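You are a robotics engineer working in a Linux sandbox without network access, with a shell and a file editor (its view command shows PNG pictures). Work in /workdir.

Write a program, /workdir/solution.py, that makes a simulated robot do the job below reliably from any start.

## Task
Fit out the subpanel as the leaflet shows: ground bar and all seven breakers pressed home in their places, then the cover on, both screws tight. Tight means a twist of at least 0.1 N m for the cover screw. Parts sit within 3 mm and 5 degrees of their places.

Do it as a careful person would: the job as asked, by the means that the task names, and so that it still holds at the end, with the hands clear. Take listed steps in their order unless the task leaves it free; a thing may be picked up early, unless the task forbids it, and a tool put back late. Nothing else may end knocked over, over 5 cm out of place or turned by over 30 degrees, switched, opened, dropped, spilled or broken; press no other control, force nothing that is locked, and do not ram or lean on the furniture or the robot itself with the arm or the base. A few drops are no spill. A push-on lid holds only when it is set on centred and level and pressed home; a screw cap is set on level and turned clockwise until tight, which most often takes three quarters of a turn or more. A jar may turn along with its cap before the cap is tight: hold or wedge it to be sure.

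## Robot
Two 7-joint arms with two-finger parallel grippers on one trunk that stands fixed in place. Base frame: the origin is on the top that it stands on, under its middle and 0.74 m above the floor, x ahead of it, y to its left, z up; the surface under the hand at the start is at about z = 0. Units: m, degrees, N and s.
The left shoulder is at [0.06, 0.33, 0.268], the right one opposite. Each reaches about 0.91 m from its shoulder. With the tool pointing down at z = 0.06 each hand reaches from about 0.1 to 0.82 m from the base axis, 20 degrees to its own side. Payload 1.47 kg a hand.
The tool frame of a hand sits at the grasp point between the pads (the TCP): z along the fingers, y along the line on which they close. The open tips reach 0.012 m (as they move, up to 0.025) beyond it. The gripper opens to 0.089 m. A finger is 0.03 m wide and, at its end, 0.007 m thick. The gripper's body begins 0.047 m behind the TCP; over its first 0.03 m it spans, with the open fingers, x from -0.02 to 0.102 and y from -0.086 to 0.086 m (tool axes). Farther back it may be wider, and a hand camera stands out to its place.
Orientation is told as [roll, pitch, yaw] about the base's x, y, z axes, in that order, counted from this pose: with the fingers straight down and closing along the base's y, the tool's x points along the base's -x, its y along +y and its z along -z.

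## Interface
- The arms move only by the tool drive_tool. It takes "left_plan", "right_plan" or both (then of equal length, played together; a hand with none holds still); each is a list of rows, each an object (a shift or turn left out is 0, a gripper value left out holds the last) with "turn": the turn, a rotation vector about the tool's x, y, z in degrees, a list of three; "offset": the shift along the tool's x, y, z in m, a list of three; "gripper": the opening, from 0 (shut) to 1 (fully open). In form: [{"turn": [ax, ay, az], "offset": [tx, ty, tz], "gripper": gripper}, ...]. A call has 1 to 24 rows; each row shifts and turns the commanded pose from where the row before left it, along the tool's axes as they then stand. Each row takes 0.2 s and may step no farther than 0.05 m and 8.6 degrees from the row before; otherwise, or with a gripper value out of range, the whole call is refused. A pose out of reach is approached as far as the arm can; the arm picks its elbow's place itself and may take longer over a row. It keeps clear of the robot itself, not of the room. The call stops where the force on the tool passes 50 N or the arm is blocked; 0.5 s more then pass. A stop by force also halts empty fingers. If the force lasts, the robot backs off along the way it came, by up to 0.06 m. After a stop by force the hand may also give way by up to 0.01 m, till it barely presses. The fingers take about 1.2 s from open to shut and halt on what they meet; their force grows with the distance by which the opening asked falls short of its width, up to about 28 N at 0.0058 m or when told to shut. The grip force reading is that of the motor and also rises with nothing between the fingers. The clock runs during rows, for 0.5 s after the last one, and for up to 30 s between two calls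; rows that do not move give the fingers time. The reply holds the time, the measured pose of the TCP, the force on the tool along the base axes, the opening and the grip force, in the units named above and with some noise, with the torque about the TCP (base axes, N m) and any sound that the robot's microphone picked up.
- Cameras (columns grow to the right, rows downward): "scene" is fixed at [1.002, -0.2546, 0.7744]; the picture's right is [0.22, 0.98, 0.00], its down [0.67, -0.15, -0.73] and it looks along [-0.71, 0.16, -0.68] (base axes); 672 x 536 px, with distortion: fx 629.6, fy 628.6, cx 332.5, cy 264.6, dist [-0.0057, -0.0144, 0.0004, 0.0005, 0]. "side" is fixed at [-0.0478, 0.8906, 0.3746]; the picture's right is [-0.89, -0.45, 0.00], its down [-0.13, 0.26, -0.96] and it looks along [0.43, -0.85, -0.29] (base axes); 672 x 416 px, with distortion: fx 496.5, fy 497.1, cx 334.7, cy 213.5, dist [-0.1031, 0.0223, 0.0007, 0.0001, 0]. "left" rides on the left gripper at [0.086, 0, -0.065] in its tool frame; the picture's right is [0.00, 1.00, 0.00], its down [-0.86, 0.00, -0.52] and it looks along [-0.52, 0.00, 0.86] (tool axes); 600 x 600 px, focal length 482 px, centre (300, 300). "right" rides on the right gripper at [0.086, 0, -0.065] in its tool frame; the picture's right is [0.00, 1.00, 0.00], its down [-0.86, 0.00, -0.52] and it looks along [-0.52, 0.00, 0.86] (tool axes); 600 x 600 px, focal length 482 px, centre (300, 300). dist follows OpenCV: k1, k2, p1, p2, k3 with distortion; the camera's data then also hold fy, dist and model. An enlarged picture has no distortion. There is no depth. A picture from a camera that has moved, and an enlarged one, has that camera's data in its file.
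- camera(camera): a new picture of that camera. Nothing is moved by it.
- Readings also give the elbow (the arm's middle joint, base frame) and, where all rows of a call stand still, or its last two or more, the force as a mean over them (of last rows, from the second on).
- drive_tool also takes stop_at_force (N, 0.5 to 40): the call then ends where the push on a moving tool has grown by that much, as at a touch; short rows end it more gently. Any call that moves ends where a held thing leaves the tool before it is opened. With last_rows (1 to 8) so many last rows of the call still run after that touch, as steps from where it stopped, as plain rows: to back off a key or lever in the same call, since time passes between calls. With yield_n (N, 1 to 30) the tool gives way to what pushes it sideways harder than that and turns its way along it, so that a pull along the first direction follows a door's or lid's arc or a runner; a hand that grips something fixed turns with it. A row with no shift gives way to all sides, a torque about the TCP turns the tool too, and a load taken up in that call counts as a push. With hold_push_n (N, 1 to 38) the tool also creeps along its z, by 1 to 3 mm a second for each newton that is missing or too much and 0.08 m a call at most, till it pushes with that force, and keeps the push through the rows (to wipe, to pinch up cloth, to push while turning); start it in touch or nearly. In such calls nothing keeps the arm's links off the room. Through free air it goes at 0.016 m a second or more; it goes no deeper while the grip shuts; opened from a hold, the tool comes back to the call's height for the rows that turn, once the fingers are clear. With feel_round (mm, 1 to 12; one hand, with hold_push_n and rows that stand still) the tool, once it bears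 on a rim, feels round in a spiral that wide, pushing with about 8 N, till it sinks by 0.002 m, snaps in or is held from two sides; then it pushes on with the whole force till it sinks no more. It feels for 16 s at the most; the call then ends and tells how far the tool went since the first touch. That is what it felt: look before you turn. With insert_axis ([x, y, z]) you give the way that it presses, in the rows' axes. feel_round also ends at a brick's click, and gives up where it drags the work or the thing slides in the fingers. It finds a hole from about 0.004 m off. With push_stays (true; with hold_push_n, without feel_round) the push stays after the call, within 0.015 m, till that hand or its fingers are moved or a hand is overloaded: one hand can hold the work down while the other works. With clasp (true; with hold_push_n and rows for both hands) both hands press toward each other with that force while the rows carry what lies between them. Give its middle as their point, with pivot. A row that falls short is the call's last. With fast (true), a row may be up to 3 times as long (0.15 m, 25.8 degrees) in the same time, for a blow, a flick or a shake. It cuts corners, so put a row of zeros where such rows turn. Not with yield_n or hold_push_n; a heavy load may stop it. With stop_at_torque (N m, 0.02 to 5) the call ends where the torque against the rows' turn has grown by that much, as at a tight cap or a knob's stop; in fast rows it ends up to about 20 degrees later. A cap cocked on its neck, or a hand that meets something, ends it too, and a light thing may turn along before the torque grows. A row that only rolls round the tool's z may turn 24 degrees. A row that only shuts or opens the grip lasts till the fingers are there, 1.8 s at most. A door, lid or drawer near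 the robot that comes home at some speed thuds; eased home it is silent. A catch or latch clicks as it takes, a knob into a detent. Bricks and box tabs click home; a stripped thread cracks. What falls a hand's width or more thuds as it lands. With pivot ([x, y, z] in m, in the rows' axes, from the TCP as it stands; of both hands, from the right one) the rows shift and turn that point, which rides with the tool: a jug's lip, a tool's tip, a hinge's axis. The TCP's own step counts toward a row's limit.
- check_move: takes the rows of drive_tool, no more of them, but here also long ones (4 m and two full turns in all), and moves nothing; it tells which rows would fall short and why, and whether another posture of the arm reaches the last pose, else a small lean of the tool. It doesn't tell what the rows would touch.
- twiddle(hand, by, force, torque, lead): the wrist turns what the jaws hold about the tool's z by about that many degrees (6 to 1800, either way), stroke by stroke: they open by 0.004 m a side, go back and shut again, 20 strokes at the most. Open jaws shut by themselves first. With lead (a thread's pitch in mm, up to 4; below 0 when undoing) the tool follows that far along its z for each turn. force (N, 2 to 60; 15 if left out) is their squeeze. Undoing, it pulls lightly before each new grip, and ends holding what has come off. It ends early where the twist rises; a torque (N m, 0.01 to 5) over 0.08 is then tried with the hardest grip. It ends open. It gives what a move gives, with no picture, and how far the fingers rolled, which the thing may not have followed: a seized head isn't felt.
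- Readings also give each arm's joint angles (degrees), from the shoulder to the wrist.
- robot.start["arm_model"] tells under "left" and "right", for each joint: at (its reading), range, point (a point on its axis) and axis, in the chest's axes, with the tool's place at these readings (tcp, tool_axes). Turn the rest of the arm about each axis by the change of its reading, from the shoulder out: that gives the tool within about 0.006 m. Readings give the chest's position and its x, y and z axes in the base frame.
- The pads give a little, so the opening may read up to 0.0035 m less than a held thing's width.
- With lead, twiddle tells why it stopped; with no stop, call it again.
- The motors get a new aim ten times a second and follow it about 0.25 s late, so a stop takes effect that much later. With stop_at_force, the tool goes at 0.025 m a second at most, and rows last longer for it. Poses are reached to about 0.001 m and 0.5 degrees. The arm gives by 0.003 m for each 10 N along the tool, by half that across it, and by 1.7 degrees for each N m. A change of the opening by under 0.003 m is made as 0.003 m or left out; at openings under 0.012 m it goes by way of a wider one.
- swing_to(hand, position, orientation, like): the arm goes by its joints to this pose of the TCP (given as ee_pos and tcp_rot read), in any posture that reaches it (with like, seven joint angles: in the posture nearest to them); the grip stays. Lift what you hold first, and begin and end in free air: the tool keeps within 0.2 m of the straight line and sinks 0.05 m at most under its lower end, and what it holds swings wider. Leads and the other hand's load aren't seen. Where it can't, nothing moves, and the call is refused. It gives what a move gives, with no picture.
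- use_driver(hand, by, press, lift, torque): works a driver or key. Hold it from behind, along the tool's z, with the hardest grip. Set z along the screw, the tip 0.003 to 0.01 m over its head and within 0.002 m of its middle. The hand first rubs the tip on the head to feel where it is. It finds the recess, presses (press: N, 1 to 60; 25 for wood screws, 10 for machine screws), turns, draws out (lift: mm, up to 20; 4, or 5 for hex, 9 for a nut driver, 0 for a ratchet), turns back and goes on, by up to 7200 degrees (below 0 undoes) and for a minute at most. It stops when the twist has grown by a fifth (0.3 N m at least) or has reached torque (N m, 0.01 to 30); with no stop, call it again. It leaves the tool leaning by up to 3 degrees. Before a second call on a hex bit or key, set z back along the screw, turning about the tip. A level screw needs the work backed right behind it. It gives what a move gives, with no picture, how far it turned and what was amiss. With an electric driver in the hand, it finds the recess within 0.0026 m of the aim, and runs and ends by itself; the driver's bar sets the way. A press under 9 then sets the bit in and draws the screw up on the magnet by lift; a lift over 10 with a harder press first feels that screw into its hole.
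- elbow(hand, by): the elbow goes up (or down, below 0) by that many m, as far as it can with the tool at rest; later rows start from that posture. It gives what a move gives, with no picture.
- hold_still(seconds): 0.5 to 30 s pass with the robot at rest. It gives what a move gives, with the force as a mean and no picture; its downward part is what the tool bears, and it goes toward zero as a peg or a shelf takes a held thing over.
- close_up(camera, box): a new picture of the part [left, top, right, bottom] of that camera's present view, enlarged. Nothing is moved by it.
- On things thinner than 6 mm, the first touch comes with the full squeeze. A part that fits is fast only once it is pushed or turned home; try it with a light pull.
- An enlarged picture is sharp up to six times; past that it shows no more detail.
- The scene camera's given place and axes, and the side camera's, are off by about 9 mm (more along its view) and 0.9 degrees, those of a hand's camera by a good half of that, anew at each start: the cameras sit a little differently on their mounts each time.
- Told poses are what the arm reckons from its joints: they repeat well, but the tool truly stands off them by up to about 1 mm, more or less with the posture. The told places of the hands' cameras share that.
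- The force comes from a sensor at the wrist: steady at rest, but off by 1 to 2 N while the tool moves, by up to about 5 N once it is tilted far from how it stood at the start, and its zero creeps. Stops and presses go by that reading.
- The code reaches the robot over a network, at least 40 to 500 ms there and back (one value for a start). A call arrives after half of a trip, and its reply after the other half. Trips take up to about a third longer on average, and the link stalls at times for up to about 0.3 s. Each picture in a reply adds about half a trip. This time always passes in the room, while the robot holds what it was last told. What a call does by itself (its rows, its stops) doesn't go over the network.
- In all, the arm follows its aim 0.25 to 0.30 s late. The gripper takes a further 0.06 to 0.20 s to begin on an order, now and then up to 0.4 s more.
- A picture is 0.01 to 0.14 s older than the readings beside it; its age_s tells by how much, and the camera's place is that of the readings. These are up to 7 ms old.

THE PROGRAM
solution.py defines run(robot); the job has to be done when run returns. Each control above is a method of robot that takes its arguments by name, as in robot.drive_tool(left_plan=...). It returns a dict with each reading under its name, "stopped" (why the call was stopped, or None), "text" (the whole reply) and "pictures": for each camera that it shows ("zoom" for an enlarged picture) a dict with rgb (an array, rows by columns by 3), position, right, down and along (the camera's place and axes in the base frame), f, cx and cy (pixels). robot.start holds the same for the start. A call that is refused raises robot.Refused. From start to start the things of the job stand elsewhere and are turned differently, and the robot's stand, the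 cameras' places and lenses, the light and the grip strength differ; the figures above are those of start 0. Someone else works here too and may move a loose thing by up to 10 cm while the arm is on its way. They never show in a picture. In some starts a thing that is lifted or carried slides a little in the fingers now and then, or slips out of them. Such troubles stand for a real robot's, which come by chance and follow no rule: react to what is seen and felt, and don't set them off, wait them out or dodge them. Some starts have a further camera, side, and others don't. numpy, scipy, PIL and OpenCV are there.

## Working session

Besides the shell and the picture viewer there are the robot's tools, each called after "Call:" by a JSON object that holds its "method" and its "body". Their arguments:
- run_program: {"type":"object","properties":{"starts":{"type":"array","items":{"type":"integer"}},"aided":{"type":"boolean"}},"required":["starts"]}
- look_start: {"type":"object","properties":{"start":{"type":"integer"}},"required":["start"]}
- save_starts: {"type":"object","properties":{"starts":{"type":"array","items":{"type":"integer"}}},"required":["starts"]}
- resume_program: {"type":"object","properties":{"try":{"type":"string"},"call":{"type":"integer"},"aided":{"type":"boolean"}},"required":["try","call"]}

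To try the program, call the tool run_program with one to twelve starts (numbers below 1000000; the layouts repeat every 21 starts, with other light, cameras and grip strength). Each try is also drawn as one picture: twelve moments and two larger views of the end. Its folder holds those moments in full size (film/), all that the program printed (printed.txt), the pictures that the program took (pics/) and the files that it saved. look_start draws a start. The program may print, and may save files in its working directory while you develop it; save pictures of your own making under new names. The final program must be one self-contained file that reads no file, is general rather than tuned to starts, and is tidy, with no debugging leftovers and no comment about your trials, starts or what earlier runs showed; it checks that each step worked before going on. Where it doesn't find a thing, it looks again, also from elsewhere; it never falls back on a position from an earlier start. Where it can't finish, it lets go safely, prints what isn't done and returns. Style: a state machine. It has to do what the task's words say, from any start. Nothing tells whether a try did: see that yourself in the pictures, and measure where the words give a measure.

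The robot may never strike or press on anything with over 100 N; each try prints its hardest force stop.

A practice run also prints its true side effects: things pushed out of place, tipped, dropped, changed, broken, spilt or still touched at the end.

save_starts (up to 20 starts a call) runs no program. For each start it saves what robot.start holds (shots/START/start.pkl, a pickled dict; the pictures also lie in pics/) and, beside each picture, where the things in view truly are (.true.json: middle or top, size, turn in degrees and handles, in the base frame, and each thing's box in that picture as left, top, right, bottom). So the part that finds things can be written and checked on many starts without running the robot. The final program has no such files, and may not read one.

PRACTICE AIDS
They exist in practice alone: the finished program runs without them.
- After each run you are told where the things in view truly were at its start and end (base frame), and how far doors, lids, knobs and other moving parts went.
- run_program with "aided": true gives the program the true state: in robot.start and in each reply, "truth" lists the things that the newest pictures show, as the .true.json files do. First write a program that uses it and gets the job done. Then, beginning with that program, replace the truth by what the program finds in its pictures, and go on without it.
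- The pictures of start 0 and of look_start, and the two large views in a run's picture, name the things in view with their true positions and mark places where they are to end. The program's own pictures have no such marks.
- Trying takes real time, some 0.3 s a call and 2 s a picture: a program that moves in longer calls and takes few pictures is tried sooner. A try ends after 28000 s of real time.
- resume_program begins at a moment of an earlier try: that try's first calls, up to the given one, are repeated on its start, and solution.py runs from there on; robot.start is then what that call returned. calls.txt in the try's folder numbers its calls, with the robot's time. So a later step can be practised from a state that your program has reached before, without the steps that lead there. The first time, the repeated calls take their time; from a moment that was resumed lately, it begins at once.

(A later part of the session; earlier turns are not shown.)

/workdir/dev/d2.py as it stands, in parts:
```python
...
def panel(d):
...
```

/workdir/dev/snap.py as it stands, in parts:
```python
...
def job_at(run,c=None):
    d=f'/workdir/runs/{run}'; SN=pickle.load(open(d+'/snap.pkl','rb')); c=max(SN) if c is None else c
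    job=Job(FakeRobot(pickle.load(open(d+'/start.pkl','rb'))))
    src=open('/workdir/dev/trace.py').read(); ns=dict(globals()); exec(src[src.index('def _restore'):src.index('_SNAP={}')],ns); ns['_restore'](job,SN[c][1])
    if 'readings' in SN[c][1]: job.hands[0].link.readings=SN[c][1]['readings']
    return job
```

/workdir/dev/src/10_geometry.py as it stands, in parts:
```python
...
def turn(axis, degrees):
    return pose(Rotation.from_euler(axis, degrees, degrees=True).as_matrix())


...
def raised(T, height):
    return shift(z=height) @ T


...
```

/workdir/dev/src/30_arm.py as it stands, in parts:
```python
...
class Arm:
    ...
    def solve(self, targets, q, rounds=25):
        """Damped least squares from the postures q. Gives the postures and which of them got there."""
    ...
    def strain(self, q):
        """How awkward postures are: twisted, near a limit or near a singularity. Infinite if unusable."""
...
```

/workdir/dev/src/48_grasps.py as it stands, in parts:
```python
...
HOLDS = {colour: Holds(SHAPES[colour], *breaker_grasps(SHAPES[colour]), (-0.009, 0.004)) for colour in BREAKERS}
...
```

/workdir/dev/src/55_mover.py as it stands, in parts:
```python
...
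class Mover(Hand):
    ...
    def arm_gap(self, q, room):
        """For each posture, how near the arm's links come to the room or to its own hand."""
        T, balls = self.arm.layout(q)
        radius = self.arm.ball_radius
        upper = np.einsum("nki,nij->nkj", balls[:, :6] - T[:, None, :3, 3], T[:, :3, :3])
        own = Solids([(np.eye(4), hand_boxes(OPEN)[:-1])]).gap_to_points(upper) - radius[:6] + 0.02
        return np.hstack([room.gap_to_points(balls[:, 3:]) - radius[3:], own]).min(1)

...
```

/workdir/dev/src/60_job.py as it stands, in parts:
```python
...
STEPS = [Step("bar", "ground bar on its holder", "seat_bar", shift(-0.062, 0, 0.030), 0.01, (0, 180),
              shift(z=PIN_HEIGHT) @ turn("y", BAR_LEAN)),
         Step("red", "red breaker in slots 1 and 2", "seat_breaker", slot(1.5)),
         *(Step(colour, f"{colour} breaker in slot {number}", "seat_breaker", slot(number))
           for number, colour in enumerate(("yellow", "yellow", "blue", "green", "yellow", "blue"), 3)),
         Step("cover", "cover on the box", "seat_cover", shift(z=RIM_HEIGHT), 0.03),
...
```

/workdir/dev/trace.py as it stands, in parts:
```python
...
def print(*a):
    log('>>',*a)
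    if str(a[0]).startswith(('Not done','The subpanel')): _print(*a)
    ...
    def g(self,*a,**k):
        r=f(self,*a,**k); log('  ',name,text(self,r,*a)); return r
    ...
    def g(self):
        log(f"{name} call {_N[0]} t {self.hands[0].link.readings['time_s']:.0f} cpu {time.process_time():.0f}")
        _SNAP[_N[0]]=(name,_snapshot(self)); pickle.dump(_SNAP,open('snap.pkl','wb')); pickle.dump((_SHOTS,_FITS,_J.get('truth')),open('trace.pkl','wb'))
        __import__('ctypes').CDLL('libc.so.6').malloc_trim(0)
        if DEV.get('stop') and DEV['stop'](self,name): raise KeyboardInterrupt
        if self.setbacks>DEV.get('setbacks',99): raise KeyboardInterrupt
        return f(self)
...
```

```bash
cd /workdir/dev/src; cat 55_mover.py 58_plans.py
```

```text
# ------------------------------------------------------------------------------------------------
# Free postures, and ways between them
# ------------------------------------------------------------------------------------------------

MARGIN = 0.03       # the gap kept from everything on the way


class Mover(Hand):
    """A hand that plans its own way past what stands on the bench and past its partner."""

    def __init__(self, link, name):
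        super().__init__(link, name)
        self.world = self.partner = None
        self.load = self.grasp = None
        self.dice = np.random.default_rng(0)

    def links(self, q):
        centres, radius = self.arm.layout(q[None])[1][0], self.arm.ball_radius
        return np.eye(4), np.stack([centres - 0.9 * radius[:, None], centres + 0.9 * radius[:, None]], 1)

    def body(self, q=None):
        tool = self.tool if q is None else self.arm.layout(q[None])[0][0]
        held = [(tool @ inverse(self.grasp.G), self.load.shape.boxes)] if self.load else []
        return [self.links(self.q if q is None else q), (tool, hand_boxes(self.opening)), *held]

    def in_view(self):
        return [self.links(self.q), *self.partner.body()[:2]]

    def room(self, *more, floor=0.04, without=None):
        """What this arm keeps clear of. Small things may lie anywhere on the bench, hence the floor."""
        shoulder = shift(*self.partner.arm.shoulder[:2]), SHOULDER
        return Solids([*self.world.obstacles(without), shoulder, slab(floor), *more])

    def arm_gap(self, q, room):
        """For each posture, how near the arm's links come to the room or to its own hand."""
        T, balls = self.arm.layout(q)
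        radius = self.arm.ball_radius
        upper = np.einsum("nki,nij->nkj", balls[:, :6] - T[:, None, :3, 3], T[:, :3, :3])
        own = Solids([(np.eye(4), hand_boxes(OPEN)[:-1])]).gap_to_points(upper) - radius[:6] + 0.02
        return np.hstack([room.gap_to_points(balls[:, 3:]) - radius[3:], own]).min(1)

    def hand_gap(self, T, room, opening=None):
        """For each pose of the tool, how near the hand and its load come to the room."""
        gaps = [room.gap_to_boxes(T, hand_boxes(self.opening if opening is None else opening))]
        if self.load:
            gaps.append(room.gap_to_boxes(T @ inverse(self.grasp.G), self.load.shape.boxes))
        return np.hstack(gaps).min(1)

    def clearance(self, q, room):
        return np.minimum(self.arm_gap(q, room), self.hand_gap(self.arm.layout(q)[0], room))

    def postures(self, targets, room, then=None):
        """For each target the easiest posture with the arm clear, and its cost (infinite if there is none).

        With `then`, the arm also has to get from there to these poses.
        """
        swivels = (0, 0.7, -0.7, 1.4, -1.4)
        q = np.vstack([self.arm.seeds(np.asarray(targets), swivel) for swivel in swivels])
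        cost, first = np.zeros(len(q)), None
        for goals in (targets,) if then is None else (targets, then):
            q, reached = self.arm.solve(np.tile(goals, (len(swivels), 1, 1)), q)
            gaps = self.arm_gap(q, room)
            strain = self.arm.strain(q) + 30 * np.maximum(MARGIN - gaps, 0)
            cost = np.maximum(cost, np.where(reached & (gaps > 0.008), strain, np.inf))
            first = q if first is None else first
        cost = (cost + 0.08 * np.linalg.norm(first - self.q, axis=1)).reshape(len(swivels), -1)
        best = cost.argmin(0), np.arange(len(targets))
        return first.reshape(len(swivels), -1, 7)[best], cost[best]

    def exposure(self, nodes):
        """For the leg between any two of these postures, the load's mean hazard."""
        total = np.zeros((len(nodes), len(nodes)))
        for share in (0.1, 0.3, 0.5) if self.load else ():
            tools = self.arm.layout((nodes[:, None] * (1 - share) + nodes * share).reshape(-1, 7))[0]
            places = (tools @ inverse(self.grasp.G) @ shift(*self.load.shape.middle))[:, :3, 3]
            total += self.world.hazard(places).reshape(total.shape)
        return (total + total.T) / 6

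    def route(self, goal, room, shunned):
        """Postures to swing through: the shortest chain of free legs that does not set out for a `shunned` one.

        A load is kept low and away from the bench's edges.
        """
        ends = np.array([self.q, goal])
        tools = self.arm.layout(ends)[0]
        end_gaps = self.clearance(ends, room)

        def free(a, b):
            q = np.linspace(a, b, int(np.abs(a - b).max() / 0.05) + 3)
            away = np.linalg.norm(self.arm.layout(q)[0][:, None, :3, 3] - tools[:, :3, 3], axis=2)
            needed = np.minimum(end_gaps - 0.3 * np.abs(end_gaps) - 0.002 + 0.2 * away, MARGIN).min(1)
            return (self.clearance(q, room) >= needed).all()

        if not shunned and self.exposure(ends)[0, 1] < 0.03 and free(*ends):
            return [goal]
        drawn_back = [move for T in tools for back in (0.06, 0.15) for move in (T @ shift(z=-back), raised(T, back))]
        stops = self.arm.solve(np.array(drawn_back), np.repeat(ends, 4, axis=0))[0]
        blends = ends[0] + self.dice.random((80, 1)) * (ends[1] - ends[0]) + self.dice.normal(0, 0.35, (80, 7))
        stops = np.vstack([stops, np.clip(blends - (0, 0.4, 0, 0, 0, 0, 0), *(self.arm.limits.T * 0.95))])
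        if self.load:
            drawn_in = self.arm.layout(stops)[0]
            drawn_in[:, :3, 3] = np.clip(drawn_in[:, :3, 3], *self.world.panel.T[:3, 3] + [(-0.12, -0.35, 0.16), (0.06, 0.27, 0.27)])
            stops = np.vstack([stops[:48], self.arm.solve(drawn_in, stops)[0]])
        usable = self.arm.strain(stops) < max(self.arm.strain(ends).max() + 1, 5)
        nodes = np.vstack([ends, stops[usable & (self.clearance(stops, room) > min(end_gaps.min(), MARGIN))]])
        length = np.linalg.norm(nodes[:, None] - nodes, axis=2) * (1 + 15 * self.exposure(nodes)) + 0.5
        for stop in shunned:
            length[0, np.abs(nodes - stop).max(1) < 0.5 * np.abs(ends[0] - stop).max()] = 0
        checked = set()
        while len(checked) < 400:
            before = dijkstra(length, indices=0, return_predecessors=True)[1]
            if before[1] < 0:
                break
            chain = [1]
            while chain[0] != 0:
                chain.insert(0, before[chain[0]])
            for leg in zip(chain, chain[1:]):
                if leg not in checked:
                    checked.add(leg)
                    if not free(*nodes[list(leg)]):
                        length[leg] = 0
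                        break
            else:
                return list(nodes[chain[1:]])
        return None

    def pieces(self, start, end):
        """The stops that cut a leg into pieces that swing_to takes as straight enough."""
        path = np.linspace(start, end, 13)
        points = self.arm.layout(path)[0][:, :3, 3]
        bow = np.linalg.norm(points - np.linspace(points[0], points[-1], 13), axis=1).max()
        if bow > 0.15 or min(points[0, 2], points[-1, 2]) - points[:, 2].min() > 0.035:
            return self.pieces(start, path[6]) + self.pieces(path[6], end)
        return [end]

    def follow(self, leg):
        """Swing along one leg. False if the arm has taken up another posture on the way."""
        for stop in self.pieces(self.q, leg):
            self.swing(stop)
            if np.abs(self.q - stop).max() > 0.7:
                return False
        return True

    def travel(self, goal, meeting=False):
        """Go to a posture. Unless the hands are to meet, the partner makes way if it has to."""
        target, shunned = self.arm.layout(goal[None])[0][0], []
        crowded = self.clearance(goal[None], Solids(self.partner.body()))[0] < MARGIN
        for _ in range(5):
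            if crowded and not meeting:
                self.partner.park()
            chain = self.route(goal, self.room(*self.partner.body()), shunned)
            crowded = not chain
            for leg in chain or ():
                try:
                    if not self.follow(leg):
                        break
                except Refusal:
                    crowded, shunned = True, shunned + [leg]
                    break
            if distance(self.tool, target) < 5 * MM and angle_between(self.tool, target) < 3:
                return
        raise Refusal(f"the {self.name} arm finds no free way")

    def park(self):
        side = np.sign(self.arm.shoulder[1])
        place = shift(0.3, side * 0.55, 0.36) @ turn("z", 180 + side * 40) @ DOWN
        if distance(self.tool, place) > 0.02:
            self.travel(self.postures([place], Solids())[0][0], meeting=True)

    def viewpoint(self, target, away, slants=(0, 15, -15, 31, 45), yaws=range(0, 360, 30), wanted=None):
        """The cost of the best posture from which the camera looks at the target, and that posture.

        A slant is the camera's angle from the vertical; the first one listed is preferred. The
        more of the `wanted` points are in view, the better.
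        """
        choices = list(itertools.product(yaws, slants))
        cameras = np.array([shift(*target) @ turn("z", yaw) @ turn("y", CAMERA_LEAN - slant) @ DOWN
                            @ pose(CAMERA_MOUNT[:3, :3]) @ shift(z=-away) for yaw, slant in choices])
        tools, room = cameras @ inverse(CAMERA_MOUNT), self.room()
        q, cost = self.postures(tools, room)
        cost[self.hand_gap(tools, room, OPEN) < MARGIN / 2] = np.inf
        wanted = target + 0.03 * (CORNERS[::2] - (0.5, 0.5, 0)) if wanted is None else wanted
        for k in np.flatnonzero(np.isfinite(cost)):
            local = apply(inverse(cameras[k]), wanted)
            blockers = Solids(self.world.blockers() + [self.links(q[k]), (tools[k], finger_boxes(OPEN)[:6])])
            seen = (np.abs(local[:, :2]).max(1) < 0.58 * local[:, 2]) & ~blockers.hide(wanted, cameras[k, :3, 3])
            cost[k] += 6 * (1 - seen.mean()) + ((choices[k][1] - slants[0]) / 22) ** 2
        return cost.min(), q[cost.argmin()]


# ------------------------------------------------------------------------------------------------
# Choosing how to pick a thing up, and where the hands meet to pass it on
# ------------------------------------------------------------------------------------------------

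HOVER = 0.06        # how far from a grasp the hand stops for its last look
APPROACH = 0.085    # and how far above a seat


class Plan(NamedTuple):
    cost: float
    hand: Mover
    grasp: Grasp
    posture: np.ndarray
    seat: np.ndarray = None


def cheapest(plans, what):
    best = min(plans, key=lambda plan: plan.cost, default=None)
    if best is None or not np.isfinite(best.cost):
        raise Setback(f"there is no way to {what}")
    return best


def ways_to_seat(hand, step, grasps):
    """Plans that bring a part, held in one of these grasps, to its seat."""
    options = [(grasp, step.seat @ step.entry @ turn("z", yaw)) for grasp in grasps for yaw in step.yaws]
    targets, room = np.array([hand.world.panel.T @ seat @ grasp.G for grasp, seat in options]), hand.room(floor=0)
    postures, strains = hand.postures(raised(targets, APPROACH), room, targets)
    gaps = Solids([hand.world.panel.solid]).gap_to_boxes(targets, hand_boxes(grasps[0].width))[:, 2:].min(1)
    return [Plan(grasp.cost + strain, hand, grasp, q, seat)
            for (grasp, seat), strain, q, gap in zip(options, strains, postures, gaps) if np.isfinite(strain) and gap > 0]


class Handling:
    """For one step: the grasps in which each hand can fit the part, and those from which it can take one."""

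    def __init__(self, step, hands, fitters):
        self.holds, self.finals, self.vices = step.holds or HOLDS[step.kind], {}, {}
        for hand in hands:
            plans = ways_to_seat(hand, step, self.holds.final) if hand in fitters else []
            best = {id(plan.grasp): plan for plan in sorted(plans, key=lambda plan: -plan.cost)}.values()
            self.finals[hand] = [plan.grasp._replace(cost=plan.cost) for plan in best]
            self.vices[hand] = [grasp for grasp in self.holds.others if beside(grasp, self.finals[hand])]

    def onward(self, hand, grasp):
        """The grasps that the partner may take next, and the handovers that are then still to come."""
        finals = beside(grasp, self.finals[hand.partner])
        if finals:
            return finals, 0
        fitter = hand if self.finals[hand] else hand.partner
        return beside(grasp, self.vices[fitter]), 1 if fitter is hand else 2

    def effort(self, hand, grasp):
        """The cost of all that lies between this grasp and the seat."""
        for final in self.finals[hand]:
            if final.G is grasp.G:
                return final.cost
        grasps, more = self.onward(hand, grasp)
        return grasp.cost + (1.3 * (1 + more) + min(grasp.cost for grasp in grasps) + 0.5 * more if grasps else 8)


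def above(T, height):
    """The tool's pose lifted as steeply as it can be with the fingers sliding along what they hold."""
    way = np.array((0, 0, 1)) - T[2, 1] * T[:3, 1]
    return shift(*height * way / np.linalg.norm(way)) @ T


def ways_to_pick(hand, thing, grasps, clutter, handling):
    """Plans for the best of these grasps that the hand can lower onto the thing."""
    room, litter, own = hand.room(floor=-0.05, without=thing), Solids([(np.eye(4), clutter)]), Solids([thing.solid])
    options = []
    for grasp in grasps:
        T = thing.T @ grasp.G
        lean = tilt_of(T @ DOWN)
        if lean > 50 or apply(T, corners_of(finger_boxes(grasp.width)[:4]))[..., 2].min() < 0.6 * MM:
            continue
        way_in = np.array([above(T, height) for height in (1.2 * MM, 0.01, HOVER / 2, HOVER)])
        for narrow in (0.007, 0.0):
            tried = grasp._replace(play=grasp.play - narrow)
            boxes = hand_boxes(tried.opening)
            gap = room.gap_to_boxes(way_in, boxes, 0.008).min()
            if gap < 1.5 * MM or own.gap_to_boxes(way_in, boxes, 1 * MM).min() < 0:
                break
            tight = 250 * (narrow + 0.008 - gap) + 5 * (litter.gap_to_boxes(T[None], boxes).min() < 1.5 * MM)
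            options.append((lean / 20 + tight, tried))
    options = sorted(options, key=lambda option: option[0] + option[1].cost)[:150]
    if not options:
        return []
    targets = np.array([thing.T @ grasp.G for _, grasp in options])
    postures, strains = hand.postures([above(T, HOVER) for T in targets], hand.room(floor=0), targets)
    return [Plan(cost + strain + handling.effort(hand, grasp), hand, grasp, q)
            for (cost, grasp), strain, q in zip(options, strains, postures) if np.isfinite(strain)]


def plan_meeting(giver, taker, grasps):
    """The giver's posture and the taker's plan for passing the load on with one of these grasps."""
    world, dice, count = giver.world, giver.dice, 30000
    giver_room, taker_room = giver.room(), taker.room()
    choice = dice.integers(len(grasps), size=count)
    places = np.tile(np.eye(4), (count, 1, 1))
    places[:, :3, :3] = Rotation.random(count, dice).as_matrix()
    places[:, :3, 3] = dice.uniform((0.2, -0.3, 0.12), (0.45, 0.3, 0.3), (count, 3))
    gives, takes = places @ giver.grasp.G, places @ np.array([grasp.G for grasp in grasps])[choice]

    # Should the load slip, it had better fall a short way, and onto the bench beside the panel.
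    aside = np.abs(apply(inverse(world.panel.T), places[:, :3, 3])[:, 1])
    cost = np.array([grasp.cost for grasp in grasps])[choice] + 5 * places[:, 2, 3] + 2 * ((aside < 0.19) | (aside > 0.42))
    rough = cost.copy()
    for hand, T in ((giver, gives), (taker, takes)):
        wrist = T[:, :3, 3] - 0.25 * T[:, :3, 2]
        rough += 8 * np.linalg.norm(wrist - (0.33, 0.75 * hand.arm.shoulder[1], 0.36), axis=1)
    keep = np.argsort(rough)[:1000]
    gaps = np.minimum(giver.hand_gap(gives[keep], giver_room), taker.hand_gap(takes[keep], taker_room, OPEN))
    keep = keep[gaps > MARGIN / 2][:120]
    gives, takes, back = gives[keep], takes[keep], shift(z=-HOVER)
    giving, giver_strain = giver.postures(gives, giver_room, gives @ back)
    taking, taker_strain = taker.postures(takes @ back, taker_room, takes)
    cost = cost[keep] + giver_strain + taker_strain
    for k in np.argsort(cost)[:np.isfinite(cost).sum()]:
        closed_in = taker.arm.solve(takes[k:k + 1], taking[k:k + 1])[0]
        if min(taker.arm_gap(closed_in, Solids(giver.body(giving[k])))[0],
               giver.arm_gap(giving[k:k + 1], Solids(taker.body(closed_in[0])))[0]) > MARGIN / 2:
            return giving[k], Plan(cost[k], taker, grasps[choice[keep[k]]], taking[k])
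    raise Setback("the hands find no place to meet")


def places_to_set_down(hand):
    """Poses of the tool, with postures above them, that lay the load down in the open; the best first."""
    world, shape, G = hand.world, hand.load.shape, hand.grasp.G
    upright = (turn("z", 180) @ DOWN @ inverse(G))
    upright = shift(*-apply(upright, shape.middle)) @ upright
    upright = raised(upright, -min(apply(upright, corners_of(shape.boxes))[..., 2].min(),
                                   apply(upright @ G, corners_of(finger_boxes(hand.opening)))[..., 2].min()))
    lies = [T for T in (shape.resting(up) for up in shape.ups) if tilt_of(T @ G @ DOWN) < 55]
    lying = min(lies, key=lambda T: tilt_of(T @ G @ DOWN), default=upright)
    low, high = world.work_area()
    spots = np.mgrid[0.2:0.56:0.03, low[1] + 0.1:high[1] - 0.1:0.03, 0.03:0.04].reshape(3, -1).T
    room = hand.room(floor=-0.2)
    cost = 4 * np.linalg.norm(spots - hand.tool[:3, 3], axis=1) + 60 * np.maximum(0.09 + shape.radius - room.gap_to_points(spots), 0)
    places = []
    while len(places) < 6 and np.isfinite(cost.min()):
        spot = spots[cost.argmin()]
        cost[np.linalg.norm(spots - spot, axis=1) < 0.05] = np.inf
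        targets = np.array([shift(*spot[:2]) @ turn("z", yaw) @ lying @ G for yaw in range(0, 360, 30)])
        postures, strains = hand.postures(raised(targets, HOVER + 0.02), room, targets)
        strains[hand.hand_gap(targets, room, hand.grasp.opening) < 0.01] = np.inf
        if np.isfinite(strains.min()):
            places.append((targets[strains.argmin()], postures[strains.argmin()]))
    return places
```

```bash
cd /workdir/dev/src; cat 30_arm.py 50_hand.py 56_worker.py
```

```text
# ------------------------------------------------------------------------------------------------
# Arm kinematics, for many postures at once. Joint angles are in radians.
# ------------------------------------------------------------------------------------------------

FOLDING = np.radians([0, 0, 0, 5, 0, 0, 0])     # the elbow may fold right up to its limit


def skew(v):
    return np.array([[0, -v[2], v[1]], [v[2], 0, -v[0]], [-v[1], v[0], 0]])


class Arm:
    def __init__(self, name, start):
        model = start["arm_model"][name]
        chest = pose(np.array(start["chest axes"], float).T, start["chest position"])
        self.name = name
        self.reference = np.radians(model["at"])
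        self.limits = np.radians(model["range"])
        self.points = apply(chest, model["point"])
        self.axes = np.array(model["axis"]) @ chest[:3, :3].T
        self.axes /= np.linalg.norm(self.axes, axis=1, keepdims=True)
        self.skews = np.array([skew(axis) for axis in self.axes])
        self.tool = chest @ pose(Rotation.from_matrix(np.array(model["tool_axes"]).T).as_matrix(), model["tcp"])
        self.shoulder = self.points[0]
        self.handed = np.sign(self.axes[0, 2])
        self.ball_link, self.ball_centre, self.ball_radius = self._balls()

    def _balls(self):
        """Balls that enclose the links from the shoulder to the flange."""
        shoulder, _, upper, elbow, wrist, _, flange = self.points
        forearm = wrist + self.axes[4] * ((elbow - wrist) @ self.axes[4])
        knuckle = flange + self.axes[6] * ((wrist - flange) @ self.axes[6])
        balls = [(1, shoulder + share * (upper - shoulder), 0.075) for share in (0.0, 0.35, 0.7)]
        balls += [(2, elbow, 0.095)]
        balls += [(3, forearm + share * (wrist - forearm), 0.062) for share in (0.1, 0.33, 0.56, 0.78)]
        balls += [(4, wrist, 0.07), (5, knuckle, 0.058), (5, (knuckle + flange) / 2, 0.052)]
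        return tuple(np.array(column) for column in zip(*balls))

    def _links(self, q):
        """Rotation and shift of each link from the reference posture."""
        change = q - self.reference
        R, p = np.broadcast_to(np.eye(3), (len(q), 3, 3)), np.zeros((len(q), 3))
        rotations, shifts = [], []
        for K, point, angle in zip(self.skews, self.points, change.T):
            own = np.eye(3) + np.sin(angle)[:, None, None] * K + (1 - np.cos(angle))[:, None, None] * (K @ K)
            turned = R @ own
            R, p = turned, p + R @ point - turned @ point
            rotations.append(R)
            shifts.append(p)
        return np.stack(rotations, 1), np.stack(shifts, 1)

    def _tool_of(self, R, p):
        T = np.tile(np.eye(4), (len(R), 1, 1))
        T[:, :3, :3] = R[:, 6] @ self.tool[:3, :3]
        T[:, :3, 3] = R[:, 6] @ self.tool[:3, 3] + p[:, 6]
        return T

    def layout(self, q):
        """The tool's poses and the centres of the arm's balls."""
        R, p = self._links(q)
        balls = np.einsum("nkij,kj->nki", R[:, self.ball_link], self.ball_centre) + p[:, self.ball_link]
        return self._tool_of(R, p), balls

    def solve(self, targets, q, rounds=25):
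        """Damped least squares from the postures q. Gives the postures and which of them got there."""
        low, high = self.limits.T
        for step in range(rounds + 1):
            R, p = self._links(q)
            T = self._tool_of(R, p)
            twist = Rotation.from_matrix(targets[:, :3, :3] @ T[:, :3, :3].transpose(0, 2, 1)).as_rotvec()
            error = np.hstack([targets[:, :3, 3] - T[:, :3, 3], 0.25 * twist])
            size = np.linalg.norm(error, axis=1)
            if step == rounds or size.max() < 1e-4:
                return q, size < 5e-4
            axes = np.einsum("nkij,kj->nki", R, self.axes)
            points = np.einsum("nkij,kj->nki", R, self.points) + p
            J = np.concatenate([np.cross(axes, T[:, None, :3, 3] - points), 0.25 * axes], axis=2)
            damping = (1e-5 + 0.05 * size ** 2)[:, None, None] * np.eye(6)
            move = (J @ np.linalg.solve(J.transpose(0, 2, 1) @ J + damping, error[..., None]))[..., 0]
            move *= np.minimum(1, 0.5 / np.maximum(np.abs(move).max(1, keepdims=True), 1e-9))
            q = q + move
            q[:, ::2] = (q[:, ::2] + np.pi) % (2 * np.pi) - np.pi
            q[:, 1::2] = np.clip(q[:, 1::2], low[1::2], high[1::2])

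    def seeds(self, targets, swivel, flipped=False):
        """Elbow-up postures that nearly reach the targets, with the upper arm rolled by `swivel`."""
        upper, fore = 0.2977, 0.3512
        wrist = targets[:, :3, 3] - 0.247 * targets[:, :3, 2] - self.shoulder
        out = np.maximum(np.hypot(wrist[:, 0], wrist[:, 1]) + 0.06 * targets[:, 2, 2], 0.05)
        span = np.clip(np.hypot(out, wrist[:, 2]), 0.12, 0.63)
        bend = np.arccos((upper ** 2 + fore ** 2 - span ** 2) / (2 * upper * fore))
        lift = np.arccos((upper ** 2 + span ** 2 - fore ** 2) / (2 * upper * span))
        q = np.zeros((len(targets), 7))
        q[:, 0] = np.arctan2(wrist[:, 1], wrist[:, 0]) - swivel
        q[:, 1] = np.pi / 2 - np.arctan2(wrist[:, 2], out) - lift - 0.177
        q[:, 2] = swivel
        q[:, 3] = np.pi + 0.4 - bend
        forearm = (Rotation.from_euler("ZYZ", q[:, :3]) * Rotation.from_rotvec(q[:, 3:4] * (0, 1, 0))).as_matrix()
        rest = forearm.transpose(0, 2, 1) @ targets[:, :3, :3] * (-1, -1, 1)
        q[:, 4] = np.arctan2(rest[:, 1, 2], rest[:, 0, 2])
        q[:, 5] = np.arccos(np.clip(rest[:, 2, 2], -1, 1))
        q[:, 6] = np.arctan2(rest[:, 2, 1], -rest[:, 2, 0])
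        if flipped:
            q[:, 4:] = q[:, 4:] * (1, -1, 1) + (np.pi, 0, np.pi)
        q[:, ::2] = (q[:, ::2] * self.handed + np.pi) % (2 * np.pi) - np.pi
        return q

    def strain(self, q):
        """How awkward postures are: twisted, near a limit or near a singularity. Infinite if unusable."""
        room = np.degrees(np.minimum(q - self.limits[:, 0], self.limits[:, 1] - q + FOLDING)).min(1)
        back, elbow, wrist = np.degrees([-q[:, 1], q[:, 3], np.abs(q[:, 5])])
        cost = (0.25 * q[:, 2] ** 2 + 0.2 * q[:, 4] ** 2 + 0.03 * q[:, 6] ** 2 + 0.5 * (q[:, 5] < 0)
                + (np.maximum(25 - room, 0) / 15) ** 2 + (np.maximum(60 - elbow, 0) / 20) ** 2
                + (np.maximum(25 - wrist, 0) / 15) ** 2 + (np.maximum(back - 50, 0) / 10) ** 2)
        return np.where((room > 6) & (elbow > 33) & (wrist > 8), cost, np.inf)


# ------------------------------------------------------------------------------------------------
# The robot's controls
# ------------------------------------------------------------------------------------------------

class Setback(Exception):
    """A step did not work as planned; the state machine looks again and tries anew."""


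class Refusal(Setback):
    """The robot has refused a call, and nothing has moved."""


class Link:
    """Calls the robot and keeps its latest readings."""

    def __init__(self, robot):
        self.robot = robot
        self.readings = dict(robot.start)
        self.snaps = 0      # how often something was heard to snap home

    def call(self, control, **arguments):
        try:
            reply = getattr(self.robot, control)(**arguments)
        except self.robot.Refused as refusal:
            raise Refusal(f"{control} was refused: {refusal}") from None
        if "time_s" in reply:
            self.readings = reply
        self.snaps += any(line.startswith("heard") and ("snap" in line or "click" in line) for line in reply["text"].splitlines())
        return reply


def rows_through(poses):
    """The rows for drive_tool that lead from each of these poses to the next."""
    moves = [inverse(a) @ b for a, b in itertools.pairwise(poses)]
    return [{"offset": move[:3, 3].tolist(), "turn": Rotation.from_matrix(move[:3, :3]).as_rotvec(degrees=True).tolist()}
            for move in moves]


class Hand:
    """One arm with its gripper and camera."""

    def __init__(self, link, name):
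        self.link, self.name = link, name
        self.arm = Arm(name, link.robot.start)
        self.mount = CAMERA_MOUNT.copy()

    def reading(self, key):
        return np.array(self.link.readings[f"{self.name}_{key}"], float)

    @property
    def tool(self):
        return shift(*self.reading("ee_pos")) @ turn("xyz", self.reading("tcp_rot")) @ DOWN

    @property
    def q(self):
        return np.radians(self.reading("joint angles"))

    @property
    def opening(self):
        return float(self.reading("opening"))

    def drive(self, rows, **options):
        return self.link.call("drive_tool", **{f"{self.name}_plan": rows}, **options)

    def along(self, poses, **options):
        """Lead the tool through these poses. Gives the reason if the move was stopped."""
        rows = rows_through([self.tool, *poses])
        for first in range(0, len(rows), 24):
            stopped = self.drive(rows[first:first + 24], **options)["stopped"]
            if stopped:
                return stopped
        return None

    def line(self, target, step=0.03, **options):
        here = self.tool
        count = int(max(distance(here, target) / step, angle_between(here, target) / 7.5)) + 1
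        return self.along([between(here, target, (k + 1) / count) for k in range(count)], **options)

    def swing(self, q):
        """Go to a posture by the joints or, if the robot refuses that, lead the tool along the same way."""
        T = self.arm.layout(q[None])[0][0]
        angles = Rotation.from_matrix((T @ DOWN)[:3, :3]).as_euler("xyz", degrees=True)
        try:
            stopped = self.link.call("swing_to", hand=self.name, position=T[:3, 3].tolist(),
                                     orientation=angles.tolist(), like=np.degrees(q).tolist())["stopped"]
        except Refusal:
            stride = int(np.abs(q - self.q).sum()) + 1
            path = self.arm.layout(np.linspace(self.q, q, 16 * stride + 1))[0]
            if "fall short" in self.link.call("check_move", **{f"{self.name}_plan": rows_through(path[::stride])})["text"]:
                raise
            stopped = self.along(path[1:], stop_at_force=20.0)
        if stopped:
            raise Setback(f"the {self.name} arm was stopped on its way: {stopped}")

    def grip(self, opening):
        return self.drive([{"gripper": float(np.clip(opening / OPEN, 0, 1))}])

    def rest(self, seconds=0.5):
        return self.link.call("hold_still", seconds=seconds)

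    def in_view(self):
        """Parts of the robot, other than the fingers, that may show in a picture."""
        return []

    def look(self, at=None, span=None):
        """A picture; with `at` and `span` (m), enlarged round that place."""
        if at is not None:
            local = apply(inverse(self.tool @ self.mount), at)
            focal = self.link.robot.start["pictures"][self.name]["f"]
            half = float(np.clip(focal * span / 2 / local[2], 50, 300))
            middle = np.clip(300 + focal * local[:2] / local[2], half, 600 - half)
            box = np.round(np.r_[middle - half, middle + half]).astype(int).tolist()
            picture = self.link.call("close_up", camera=self.name, box=box)["pictures"]["zoom"]
        else:
            picture = self.link.call("camera", camera=self.name)["pictures"][self.name]
        return Shot(picture, self, self.reading("ee_pos"), self.opening, self.in_view())


# ------------------------------------------------------------------------------------------------
# Handling things
# ------------------------------------------------------------------------------------------------

LEAST_SHARE = {"cover": 0.5, "bar": 0.65}       # of a thing's edges that a close view has to show
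SLIDES = [np.eye(4), shift(z=5 * MM), shift(x=5 * MM), shift(x=-5 * MM), shift(z=-5 * MM), shift(z=10 * MM),
          turn("y", 10), turn("y", -10)]


class Worker(Mover):
    """A hand that closes in on things, holds them and lets them go."""

    def __init__(self, link, name):
        super().__init__(link, name)
        self.way_out = None     # the pose to which it draws back from close quarters
        self.holding_at = 0.0

    @property
    def held(self):
        """The pose of the load."""
        return self.tool @ inverse(self.grasp.G)

    @held.setter
    def held(self, T):
        self.grasp = self.grasp._replace(G=inverse(T) @ self.tool)

    def look_at(self, thing):
        """A picture of the thing, enlarged if the thing is small."""
        return self.look(thing.middle, 0.09) if thing.kind == "screw" else self.look()

    def reach(self, target, within, **options):
        """Move straight, and once more if the arm's friction has left it short. Gives the reason of a stop."""
        stopped = self.line(target, **options)
        if not stopped and distance(self.tool, target) > within:
            stopped = self.line(target, **options)
        return stopped

    def move(self, target, within=3 * MM, **options):
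        stopped = self.reach(target, within, **options)
        if stopped or distance(self.tool, target) > 5 * MM:
            raise Setback(f"the {self.name} hand was stopped: {stopped or 'it is out of reach'}")

    def adjust(self, target, within=0.4 * MM):
        """A small move that should touch nothing."""
        if distance(self.tool, target) > 0.035 or angle_between(self.tool, target) > 20:
            raise Setback(f"the {self.name} hand is too far from where it should be")
        self.move(target, within, stop_at_force=12.0)

    def steady(self, target, points, within):
        """The joints come to rest a little off. Move again until these points of the load are over their places."""
        points = apply(inverse(self.grasp.G), points)
        for _ in range(20):
            if np.abs(apply(self.tool, points) - apply(target, points))[:, :2].max() < within:
                break
            self.line(shift(*self.dice.normal(0, 0.2 * MM, 3)) @ target, stop_at_force=12.0)

    def feel(self, target, force=4.0, step=4 * MM):
        """Go gently towards the target until something is touched. Gives the way that is left."""
        self.reach(target, 0.6 * MM, step=step, stop_at_force=force)
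        return distance(self.tool, target)

    def close_in(self, start, target):
        """Go from the start of a straight approach to its end, and remember the way out."""
        self.way_out = self.tool
        self.adjust(start, 2 * MM)
        self.way_out = start
        if self.feel(target) > 2 * MM:
            raise Setback(f"something is in the way of the {self.name} hand")

    def back_out(self):
        way_out, self.way_out = self.way_out, None
        if way_out is not None:
            self.move(way_out)

    def close_on(self, thing, grasp):
        """Close with full force, but no farther: if the thing slips, the fingers should not catch it by a corner."""
        self.grip(grasp.width - grasp.slack - 3.5 * MM)
        if abs(self.opening - grasp.width) > grasp.slack:
            closed_to = self.opening
            self.grip(grasp.opening)
            raise Setback(f"the {self.name} hand has missed the {thing.name} and closed to {closed_to / MM:.0f} mm")
        self.load, self.grasp, self.holding_at = thing, grasp, self.opening

    def still_holds(self):
        return self.opening > max(self.holding_at - 4 * MM, 2 * MM)

    def let_go(self):
        """Open and draw back. Gives the thing that was held."""
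        thing, grasp = self.load, self.grasp
        thing.T = self.held
        self.load = self.grasp = None
        self.grip(grasp.opening)
        self.back_out()
        return thing

    def locate_load(self, shot):
        """The load's pose by a picture, or None. It is sought farther off only if it is not where it should be."""
        thing, shape = self.load, self.load.shape
        if not self.still_holds():
            raise Setback(f"the {thing.name} has left the {self.name} hand")
        if thing.kind == "screw":       # too little of it shows, unless this hand has it by the head
            return held_screw(shot, self.held) if shot.hand is self and 8 * MM < self.opening < 13 * MM else self.held
        pads, others = self.tool @ shift(z=tip_reach(self.opening) - 5 * MM), [self.world.panel.solid]
        thing.T, share = fit(shape, self.held, [shot], spread(1, 1, 1, 0.6, 1.5, 0.6), pads, NEAR, others)
        needed = max(share + 0.12, 0.55)
        telling = shot.hand is self or thing.kind != "driver"       # a view from aside leaves the oval handle's distance open
        for slide in SLIDES if share < 0.75 and telling else ():
            start = pads @ slide @ inverse(pads) @ self.held
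            T, found = fit(shape, start, [shot], spread(3, 1, 3, 0.6, 5, 0.6), pads, WIDE, others)
            if found > needed:
                thing.T, share, needed = T, found, found + 0.03
        if share < LEAST_SHARE.get(thing.kind, 0.6):
            return None
        thing.settle([shot], others)
        return thing.T

    def measure_grasp(self, viewer=None):
        """See, by its own camera or the viewer's, how the load sits in the fingers. Gives the picture if it does show that."""
        self.load.T = self.held
        shot = (viewer or self).look_at(self.load)
        T = self.locate_load(shot)
        if T is None:
            return None
        self.held = T
        return shot

    def upright_at(self, axis, height, degrees=0.0):
        """The tool's pose that has the load on a frame's z axis, at this height and turned on clockwise by these degrees."""
        yaw = heading((inverse(axis) @ self.held)[:3, 0])
        return axis @ shift(z=height) @ turn("z", yaw - degrees) @ self.grasp.G

    def spin(self, axis, height, degrees, step, **options):
        """Turn the load about that axis, by `step` degrees a row. Gives the reason if the turn was stopped."""
        turns = np.linspace(0, degrees, int(abs(degrees) / step) + 2)[1:]
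        try:
            return self.along([self.upright_at(axis, height, by) for by in turns], **options)
        finally:
            self.way_out = raised(self.tool, 0.06)

    def press(self, until):
        """Push along the tool, harder if need be, until that many snaps have been heard. Then ease off."""
        for force in (30.0, 38.0, 38.0):
            self.drive([{}] * 8, hold_push_n=force)
            if self.link.snaps >= until:
                break
        self.drive([{}] * 6, hold_push_n=2.0)
```

```bash
cd /workdir/dev; cat z5.py; echo ------; cat w10.py; echo -----; cat z1.py; echo -----; cat snap.py; echo ----; cat z9.py; cat ed.py
```

```text
from snap import *
job=job_at('042_start100',655); print(job.step.goal,job.world.panel.T[:3,3])
for step in STEPS[9:]:
  for hand in job.hands:
    hand.load=None
    g=HOLDS[step.kind].final
    P=ways_to_seat(hand,step,g); print(step.goal,hand.name,len(P),[round(p.cost,1) for p in sorted(P,key=lambda p:p.cost)[:4]], np.degrees(min(P,key=lambda p:p.cost).posture).round() if P else '')
    if not P:
        T=job.world.panel.T@step.seat@g[0].G
        for h in (0,.04,.085):
            TT=raised(T,h); 
            for sw in (0,.7,-.7,1.4):
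                q,ok=hand.arm.solve(TT[None],hand.arm.seeds(TT[None],sw)); print('   ',h,sw,ok,np.degrees(q[0]).round(),hand.arm.strain(q).round(1),hand.arm_gap(q,hand.room(floor=0)).round(3))
print(np.degrees(job.hands[0].arm.limits))
------
from v6 import *
from snap import FakeRobot
import time
DR=pickle.load(open('dr.pkl','rb'))
def djob(n):
    S,X,sv,W0,area=setup(n); job=Job(FakeRobot(X['start'])); W=job.world; W.panel,W.leaflet=W0.panel,W0.leaflet
    job.fitters=[h for h in job.hands if np.linalg.norm(W.panel.middle[:2]-h.arm.shoulder[:2])<.66]
    for s in STEPS[1:9]: W.panel.shape=W.panel.shape.joined(SHAPES[s.kind],s.seat)
    d,b=DR[n]; W.loose=[Thing('block',SHAPES['block'].resting('+z',*b[0]['centre'][:2],90))]
    th=Thing('driver',SHAPES['driver'].resting('+z',*d['centre'][:2],d['yaw']+180)); W.loose.append(th)
    job.steps=STEPS[11:]; job.handling=Handling(job.step,job.hands,job.fitters); return job,th
if __name__=='__main__':
  for n in range(21):
    job,th=djob(n); out=[]
    for h in job.hands:
        P=sorted(ways_to_pick(h,th,HOLDS['driver'].others,[],job.handling),key=lambda p:p.cost)
        out.append(f"{h.name[0]}{'*' if h in job.fitters else ' '} {len(P):3d} "+(f"{P[0].cost:4.1f} {(apply(P[0].grasp.G,(0,0,tip_reach(.032)))*1000).round()} {(th.T@P[0].grasp.G)[:3,2].round(1)}" if P else '')+f" fin {min([g.cost for g in job.handling.finals[h]],default=-1):.1f}")
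    print(n,(th.middle*1000).round()[:2],' | '.join(out))
-----
"""collect screw hunt cases -> cases.pkl"""
from snap import *
import re
TRUE={0:[(475,36),(261,107)],1:[(288,419),(304,57)],2:[(526,674),(138,437)],3:[(21,77),(390,209)],4:[(417,723),(475,602)],5:[(346,821)],6:[(311,523),(157,623)],7:[(522,200),(120,16)],8:[(130,625),(398,524)],9:[(138,207),(455,446)],10:[(136,108),(368,362)],11:[(477,40),(128,165)],13:[(98,37),(241,68)],16:[(408,330),(145,238)],17:[(236,611),(62,636)],19:[(432,318),(167,550)]}
def world_of(d):
    W=World([np.array((.06,.33,.268)),np.array((.06,-.33,.268))]); W.panel=Thing('panel',d['panel'][0]); W.panel.shape=Shape(d['panel'][1],[d['panel'][2]]); W.leaflet=Thing('leaflet',d['leaflet']); return W
def cases(runs):
    for d in runs:
        run=d.split('/')[-1]
        if not os.path.exists(d+'/snap.pkl'): continue
        SN=pickle.load(open(d+'/snap.pkl','rb')); get,S,F=traced(run); seen={}
        H=[f for f in F if f[4]=='hunt' and f[1]=='screw']; L=[l for l in open(d+'/log.txt') if l.startswith('   polish screw')]
        for f,l in zip(H,L):
            cs=eval(re.search(r'pics(\[.*?\])',l)[1]); c=max(k for k in SN if k<cs[0])
            if run.endswith('100') and cs[0]>900: break
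            if run.endswith('72') and cs[0]>700: break
            m=apply(f[3],SHAPES['screw'].middle)
            if tuple(cs) in seen and np.linalg.norm(seen[tuple(cs)]-m)<.004: continue
            seen[tuple(cs)]=m
            yield dict(run=run,cs=cs,state=SN[c][0],snap={k:SN[c][1][k] for k in('panel','leaflet')},T=f[3],ok=' ok ' in l,rating=eval(re.search(r'(?:ok|NONE) (\[.*?\])',l)[1]))
if __name__=='__main__':
    C=list(cases(sorted(glob.glob('/workdir/runs/029*')+glob.glob('/workdir/runs/04[12]*')))); pickle.dump(C,open('cases.pkl','wb')); print(len(C))
    import collections; print(collections.Counter(c['state'] for c in C))
-----
from tv import *
class FakeRobot:
    class Refused(Exception): pass
    def __init__(s,start): s.start=start
def job_at(run,c=None):
    d=f'/workdir/runs/{run}'; SN=pickle.load(open(d+'/snap.pkl','rb')); c=max(SN) if c is None else c
    job=Job(FakeRobot(pickle.load(open(d+'/start.pkl','rb'))))
    src=open('/workdir/dev/trace.py').read(); ns=dict(globals()); exec(src[src.index('def _restore'):src.index('_SNAP={}')],ns); ns['_restore'](job,SN[c][1])
    if 'readings' in SN[c][1]: job.hands[0].link.readings=SN[c][1]['readings']
    return job
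----
from snap import *
job=job_at('042_start87',618); th=job.target; print(th.middle,heading(th.T[:3,2]))
import collections
for hand in job.hands:
    room=hand.room(floor=-.05,without=th); out=[]
    for g in HOLDS['screw'].others:
        T=th.T@g.G; lean=tilt_of(T@DOWN)
        if lean>50: continue
        way=np.array([above(T,h) for h in (1.2*MM,.01,.03,.06)]); gaps=room.gap_to_boxes(way,hand_boxes(g.opening-.007),.03); gap=gaps.min()
        if gap<-.004: continue
        q,s=hand.postures([above(T,HOVER)],hand.room(floor=0),T[None])
        qq,ok=hand.arm.solve(T[None],hand.arm.seeds(T[None],0))
        print(hand.name[0],f'w{g.width*1000:.0f} lean{lean:.0f} cam{heading(T[:3,0]):.0f} gap {gap*1000:.0f}[{gaps.min(0).argmin()}] strain {s[0]:.1f}',np.degrees(qq[0]).round(),ok,round(hand.arm_gap(qq,hand.room(floor=0))[0]*1000))
import glob
def sub(a,b,count=1):
    """replace text in whichever source part holds it"""
    hits=[f for f in sorted(glob.glob('/workdir/dev/src/*.py'))+['/workdir/dev/trace.py'] if a in open(f).read()]
    assert hits,('not found',a[:70])
    n=sum(open(f).read().count(a) for f in hits); assert count is None or n==count,(n,a[:70])
    for f in hits: s=open(f).read(); open(f,'w').write(s.replace(a,b))
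def block(start,end,new):
    """replace from start up to (not including) end"""
    hits=[f for f in sorted(glob.glob('/workdir/dev/src/*.py')) if start in open(f).read()]; assert len(hits)==1,(hits,start)
    s=open(hits[0]).read(); assert s.count(start)==1,start; i=s.index(start); j=s.index(end,i+len(start)) if end else len(s); open(hits[0],'w').write(s[:i]+new+s[j:])
```

```bash
cd /workdir/dev; cat > a1.py <<'E'
from snap import *
job=job_at('042_start100',655); hand=job.hands[0]; hand.load=None
print(np.degrees(hand.arm.limits).T)
step=STEPS[9]; g=HOLDS['screw'].final[0]; rng=np.random.default_rng(0)
room=hand.room(floor=0)
for h in (0,.085):
  for yaw in (0,90,180,270):
    T=raised(job.world.panel.T@step.seat@turn('z',yaw)@g.G,h); N=400
    q0=rng.uniform(*hand.arm.limits.T,(N,7))
    q,ok=hand.arm.solve(np.tile(T,(N,1,1)),q0,60); s=hand.arm.strain(q); gap=hand.arm_gap(q,room)
    good=ok&np.isfinite(s)&(gap>.008)
    k=np.flatnonzero(good); k=k[np.argsort(s[k])][:3]
    print(h,yaw,ok.sum(),good.sum(),[(np.degrees(q[i]).round().tolist(),round(s[i],1),round(gap[i]*1000)) for i in k])
E
python a1.py
```

```text
[[-175. -116. -175.   -3. -175.  -95. -175.]
 [ 175.  118.  175.  181.  175.  178.  175.]]
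0 0 243 94 [([78.0, -51.0, -64.0, 166.0, 125.0, -58.0, 63.0], np.float64(1.9), 58), ([-99.0, -46.0, 63.0, 165.0, -128.0, -54.0, -82.0], np.float64(1.9), 58), ([-100.0, -48.0, 63.0, 165.0, -126.0, -56.0, -84.0], np.float64(1.9), 58)]
0 90 245 79 [([-101.0, -50.0, 64.0, 166.0, -125.0, -58.0, 4.0], np.float64(1.9), 64), ([-98.0, -45.0, 62.0, 165.0, -129.0, -53.0, 8.0], np.float64(1.9), 64), ([-96.0, -42.0, 61.0, 164.0, -131.0, -51.0, 12.0], np.float64(1.9), 64)]
0 180 251 86 [([-99.0, -47.0, 63.0, 165.0, -127.0, -55.0, 97.0], np.float64(2.0), 65), ([-98.0, -45.0, 62.0, 165.0, -129.0, -53.0, 98.0], np.float64(2.0), 65), ([-95.0, -41.0, 61.0, 164.0, -132.0, -50.0, 103.0], np.float64(2.0), 65)]
0 270 230 80 [([73.0, -43.0, -62.0, 165.0, 130.0, -52.0, -34.0], np.float64(1.9), 64), ([72.0, -41.0, -61.0, 164.0, 132.0, -50.0, -36.0], np.float64(1.9), 64), ([70.0, -39.0, -60.0, 164.0, 134.0, -49.0, -39.0], np.float64(1.9), 64)]
0.085 0 315 145 [([-129.0, 99.0, 135.0, 168.0, -47.0, 107.0, -138.0], np.float64(1.9), 11), ([66.0, -49.0, -47.0, 156.0, 143.0, -67.0, 47.0], np.float64(1.9), 11), ([-130.0, 99.0, 135.0, 168.0, -46.0, 107.0, -138.0], np.float64(1.9), 11)]
0.085 90 297 142 [([-128.0, 100.0, 135.0, 168.0, -47.0, 109.0, -47.0], np.float64(1.8), 25), ([-130.0, 98.0, 136.0, 168.0, -46.0, 106.0, -49.0], np.float64(1.8), 25), ([-130.0, 98.0, 136.0, 168.0, -46.0, 106.0, -49.0], np.float64(1.8), 25)]
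0.085 180 304 142 [([-129.0, 100.0, 135.0, 168.0, -47.0, 108.0, 43.0], np.float64(1.8), 43), ([-129.0, 99.0, 135.0, 168.0, -47.0, 107.0, 42.0], np.float64(1.8), 42), ([-133.0, 96.0, 136.0, 169.0, -45.0, 104.0, 39.0], np.float64(1.8), 39)]
0.085 270 306 145 [([-129.0, 99.0, 135.0, 168.0, -47.0, 107.0, 132.0], np.float64(1.9), 25), ([68.0, -52.0, -47.0, 157.0, 142.0, -69.0, -40.0], np.float64(1.9), 25), ([65.0, -49.0, -46.0, 156.0, 144.0, -67.0, -44.0], np.float64(1.9), 25)]
```

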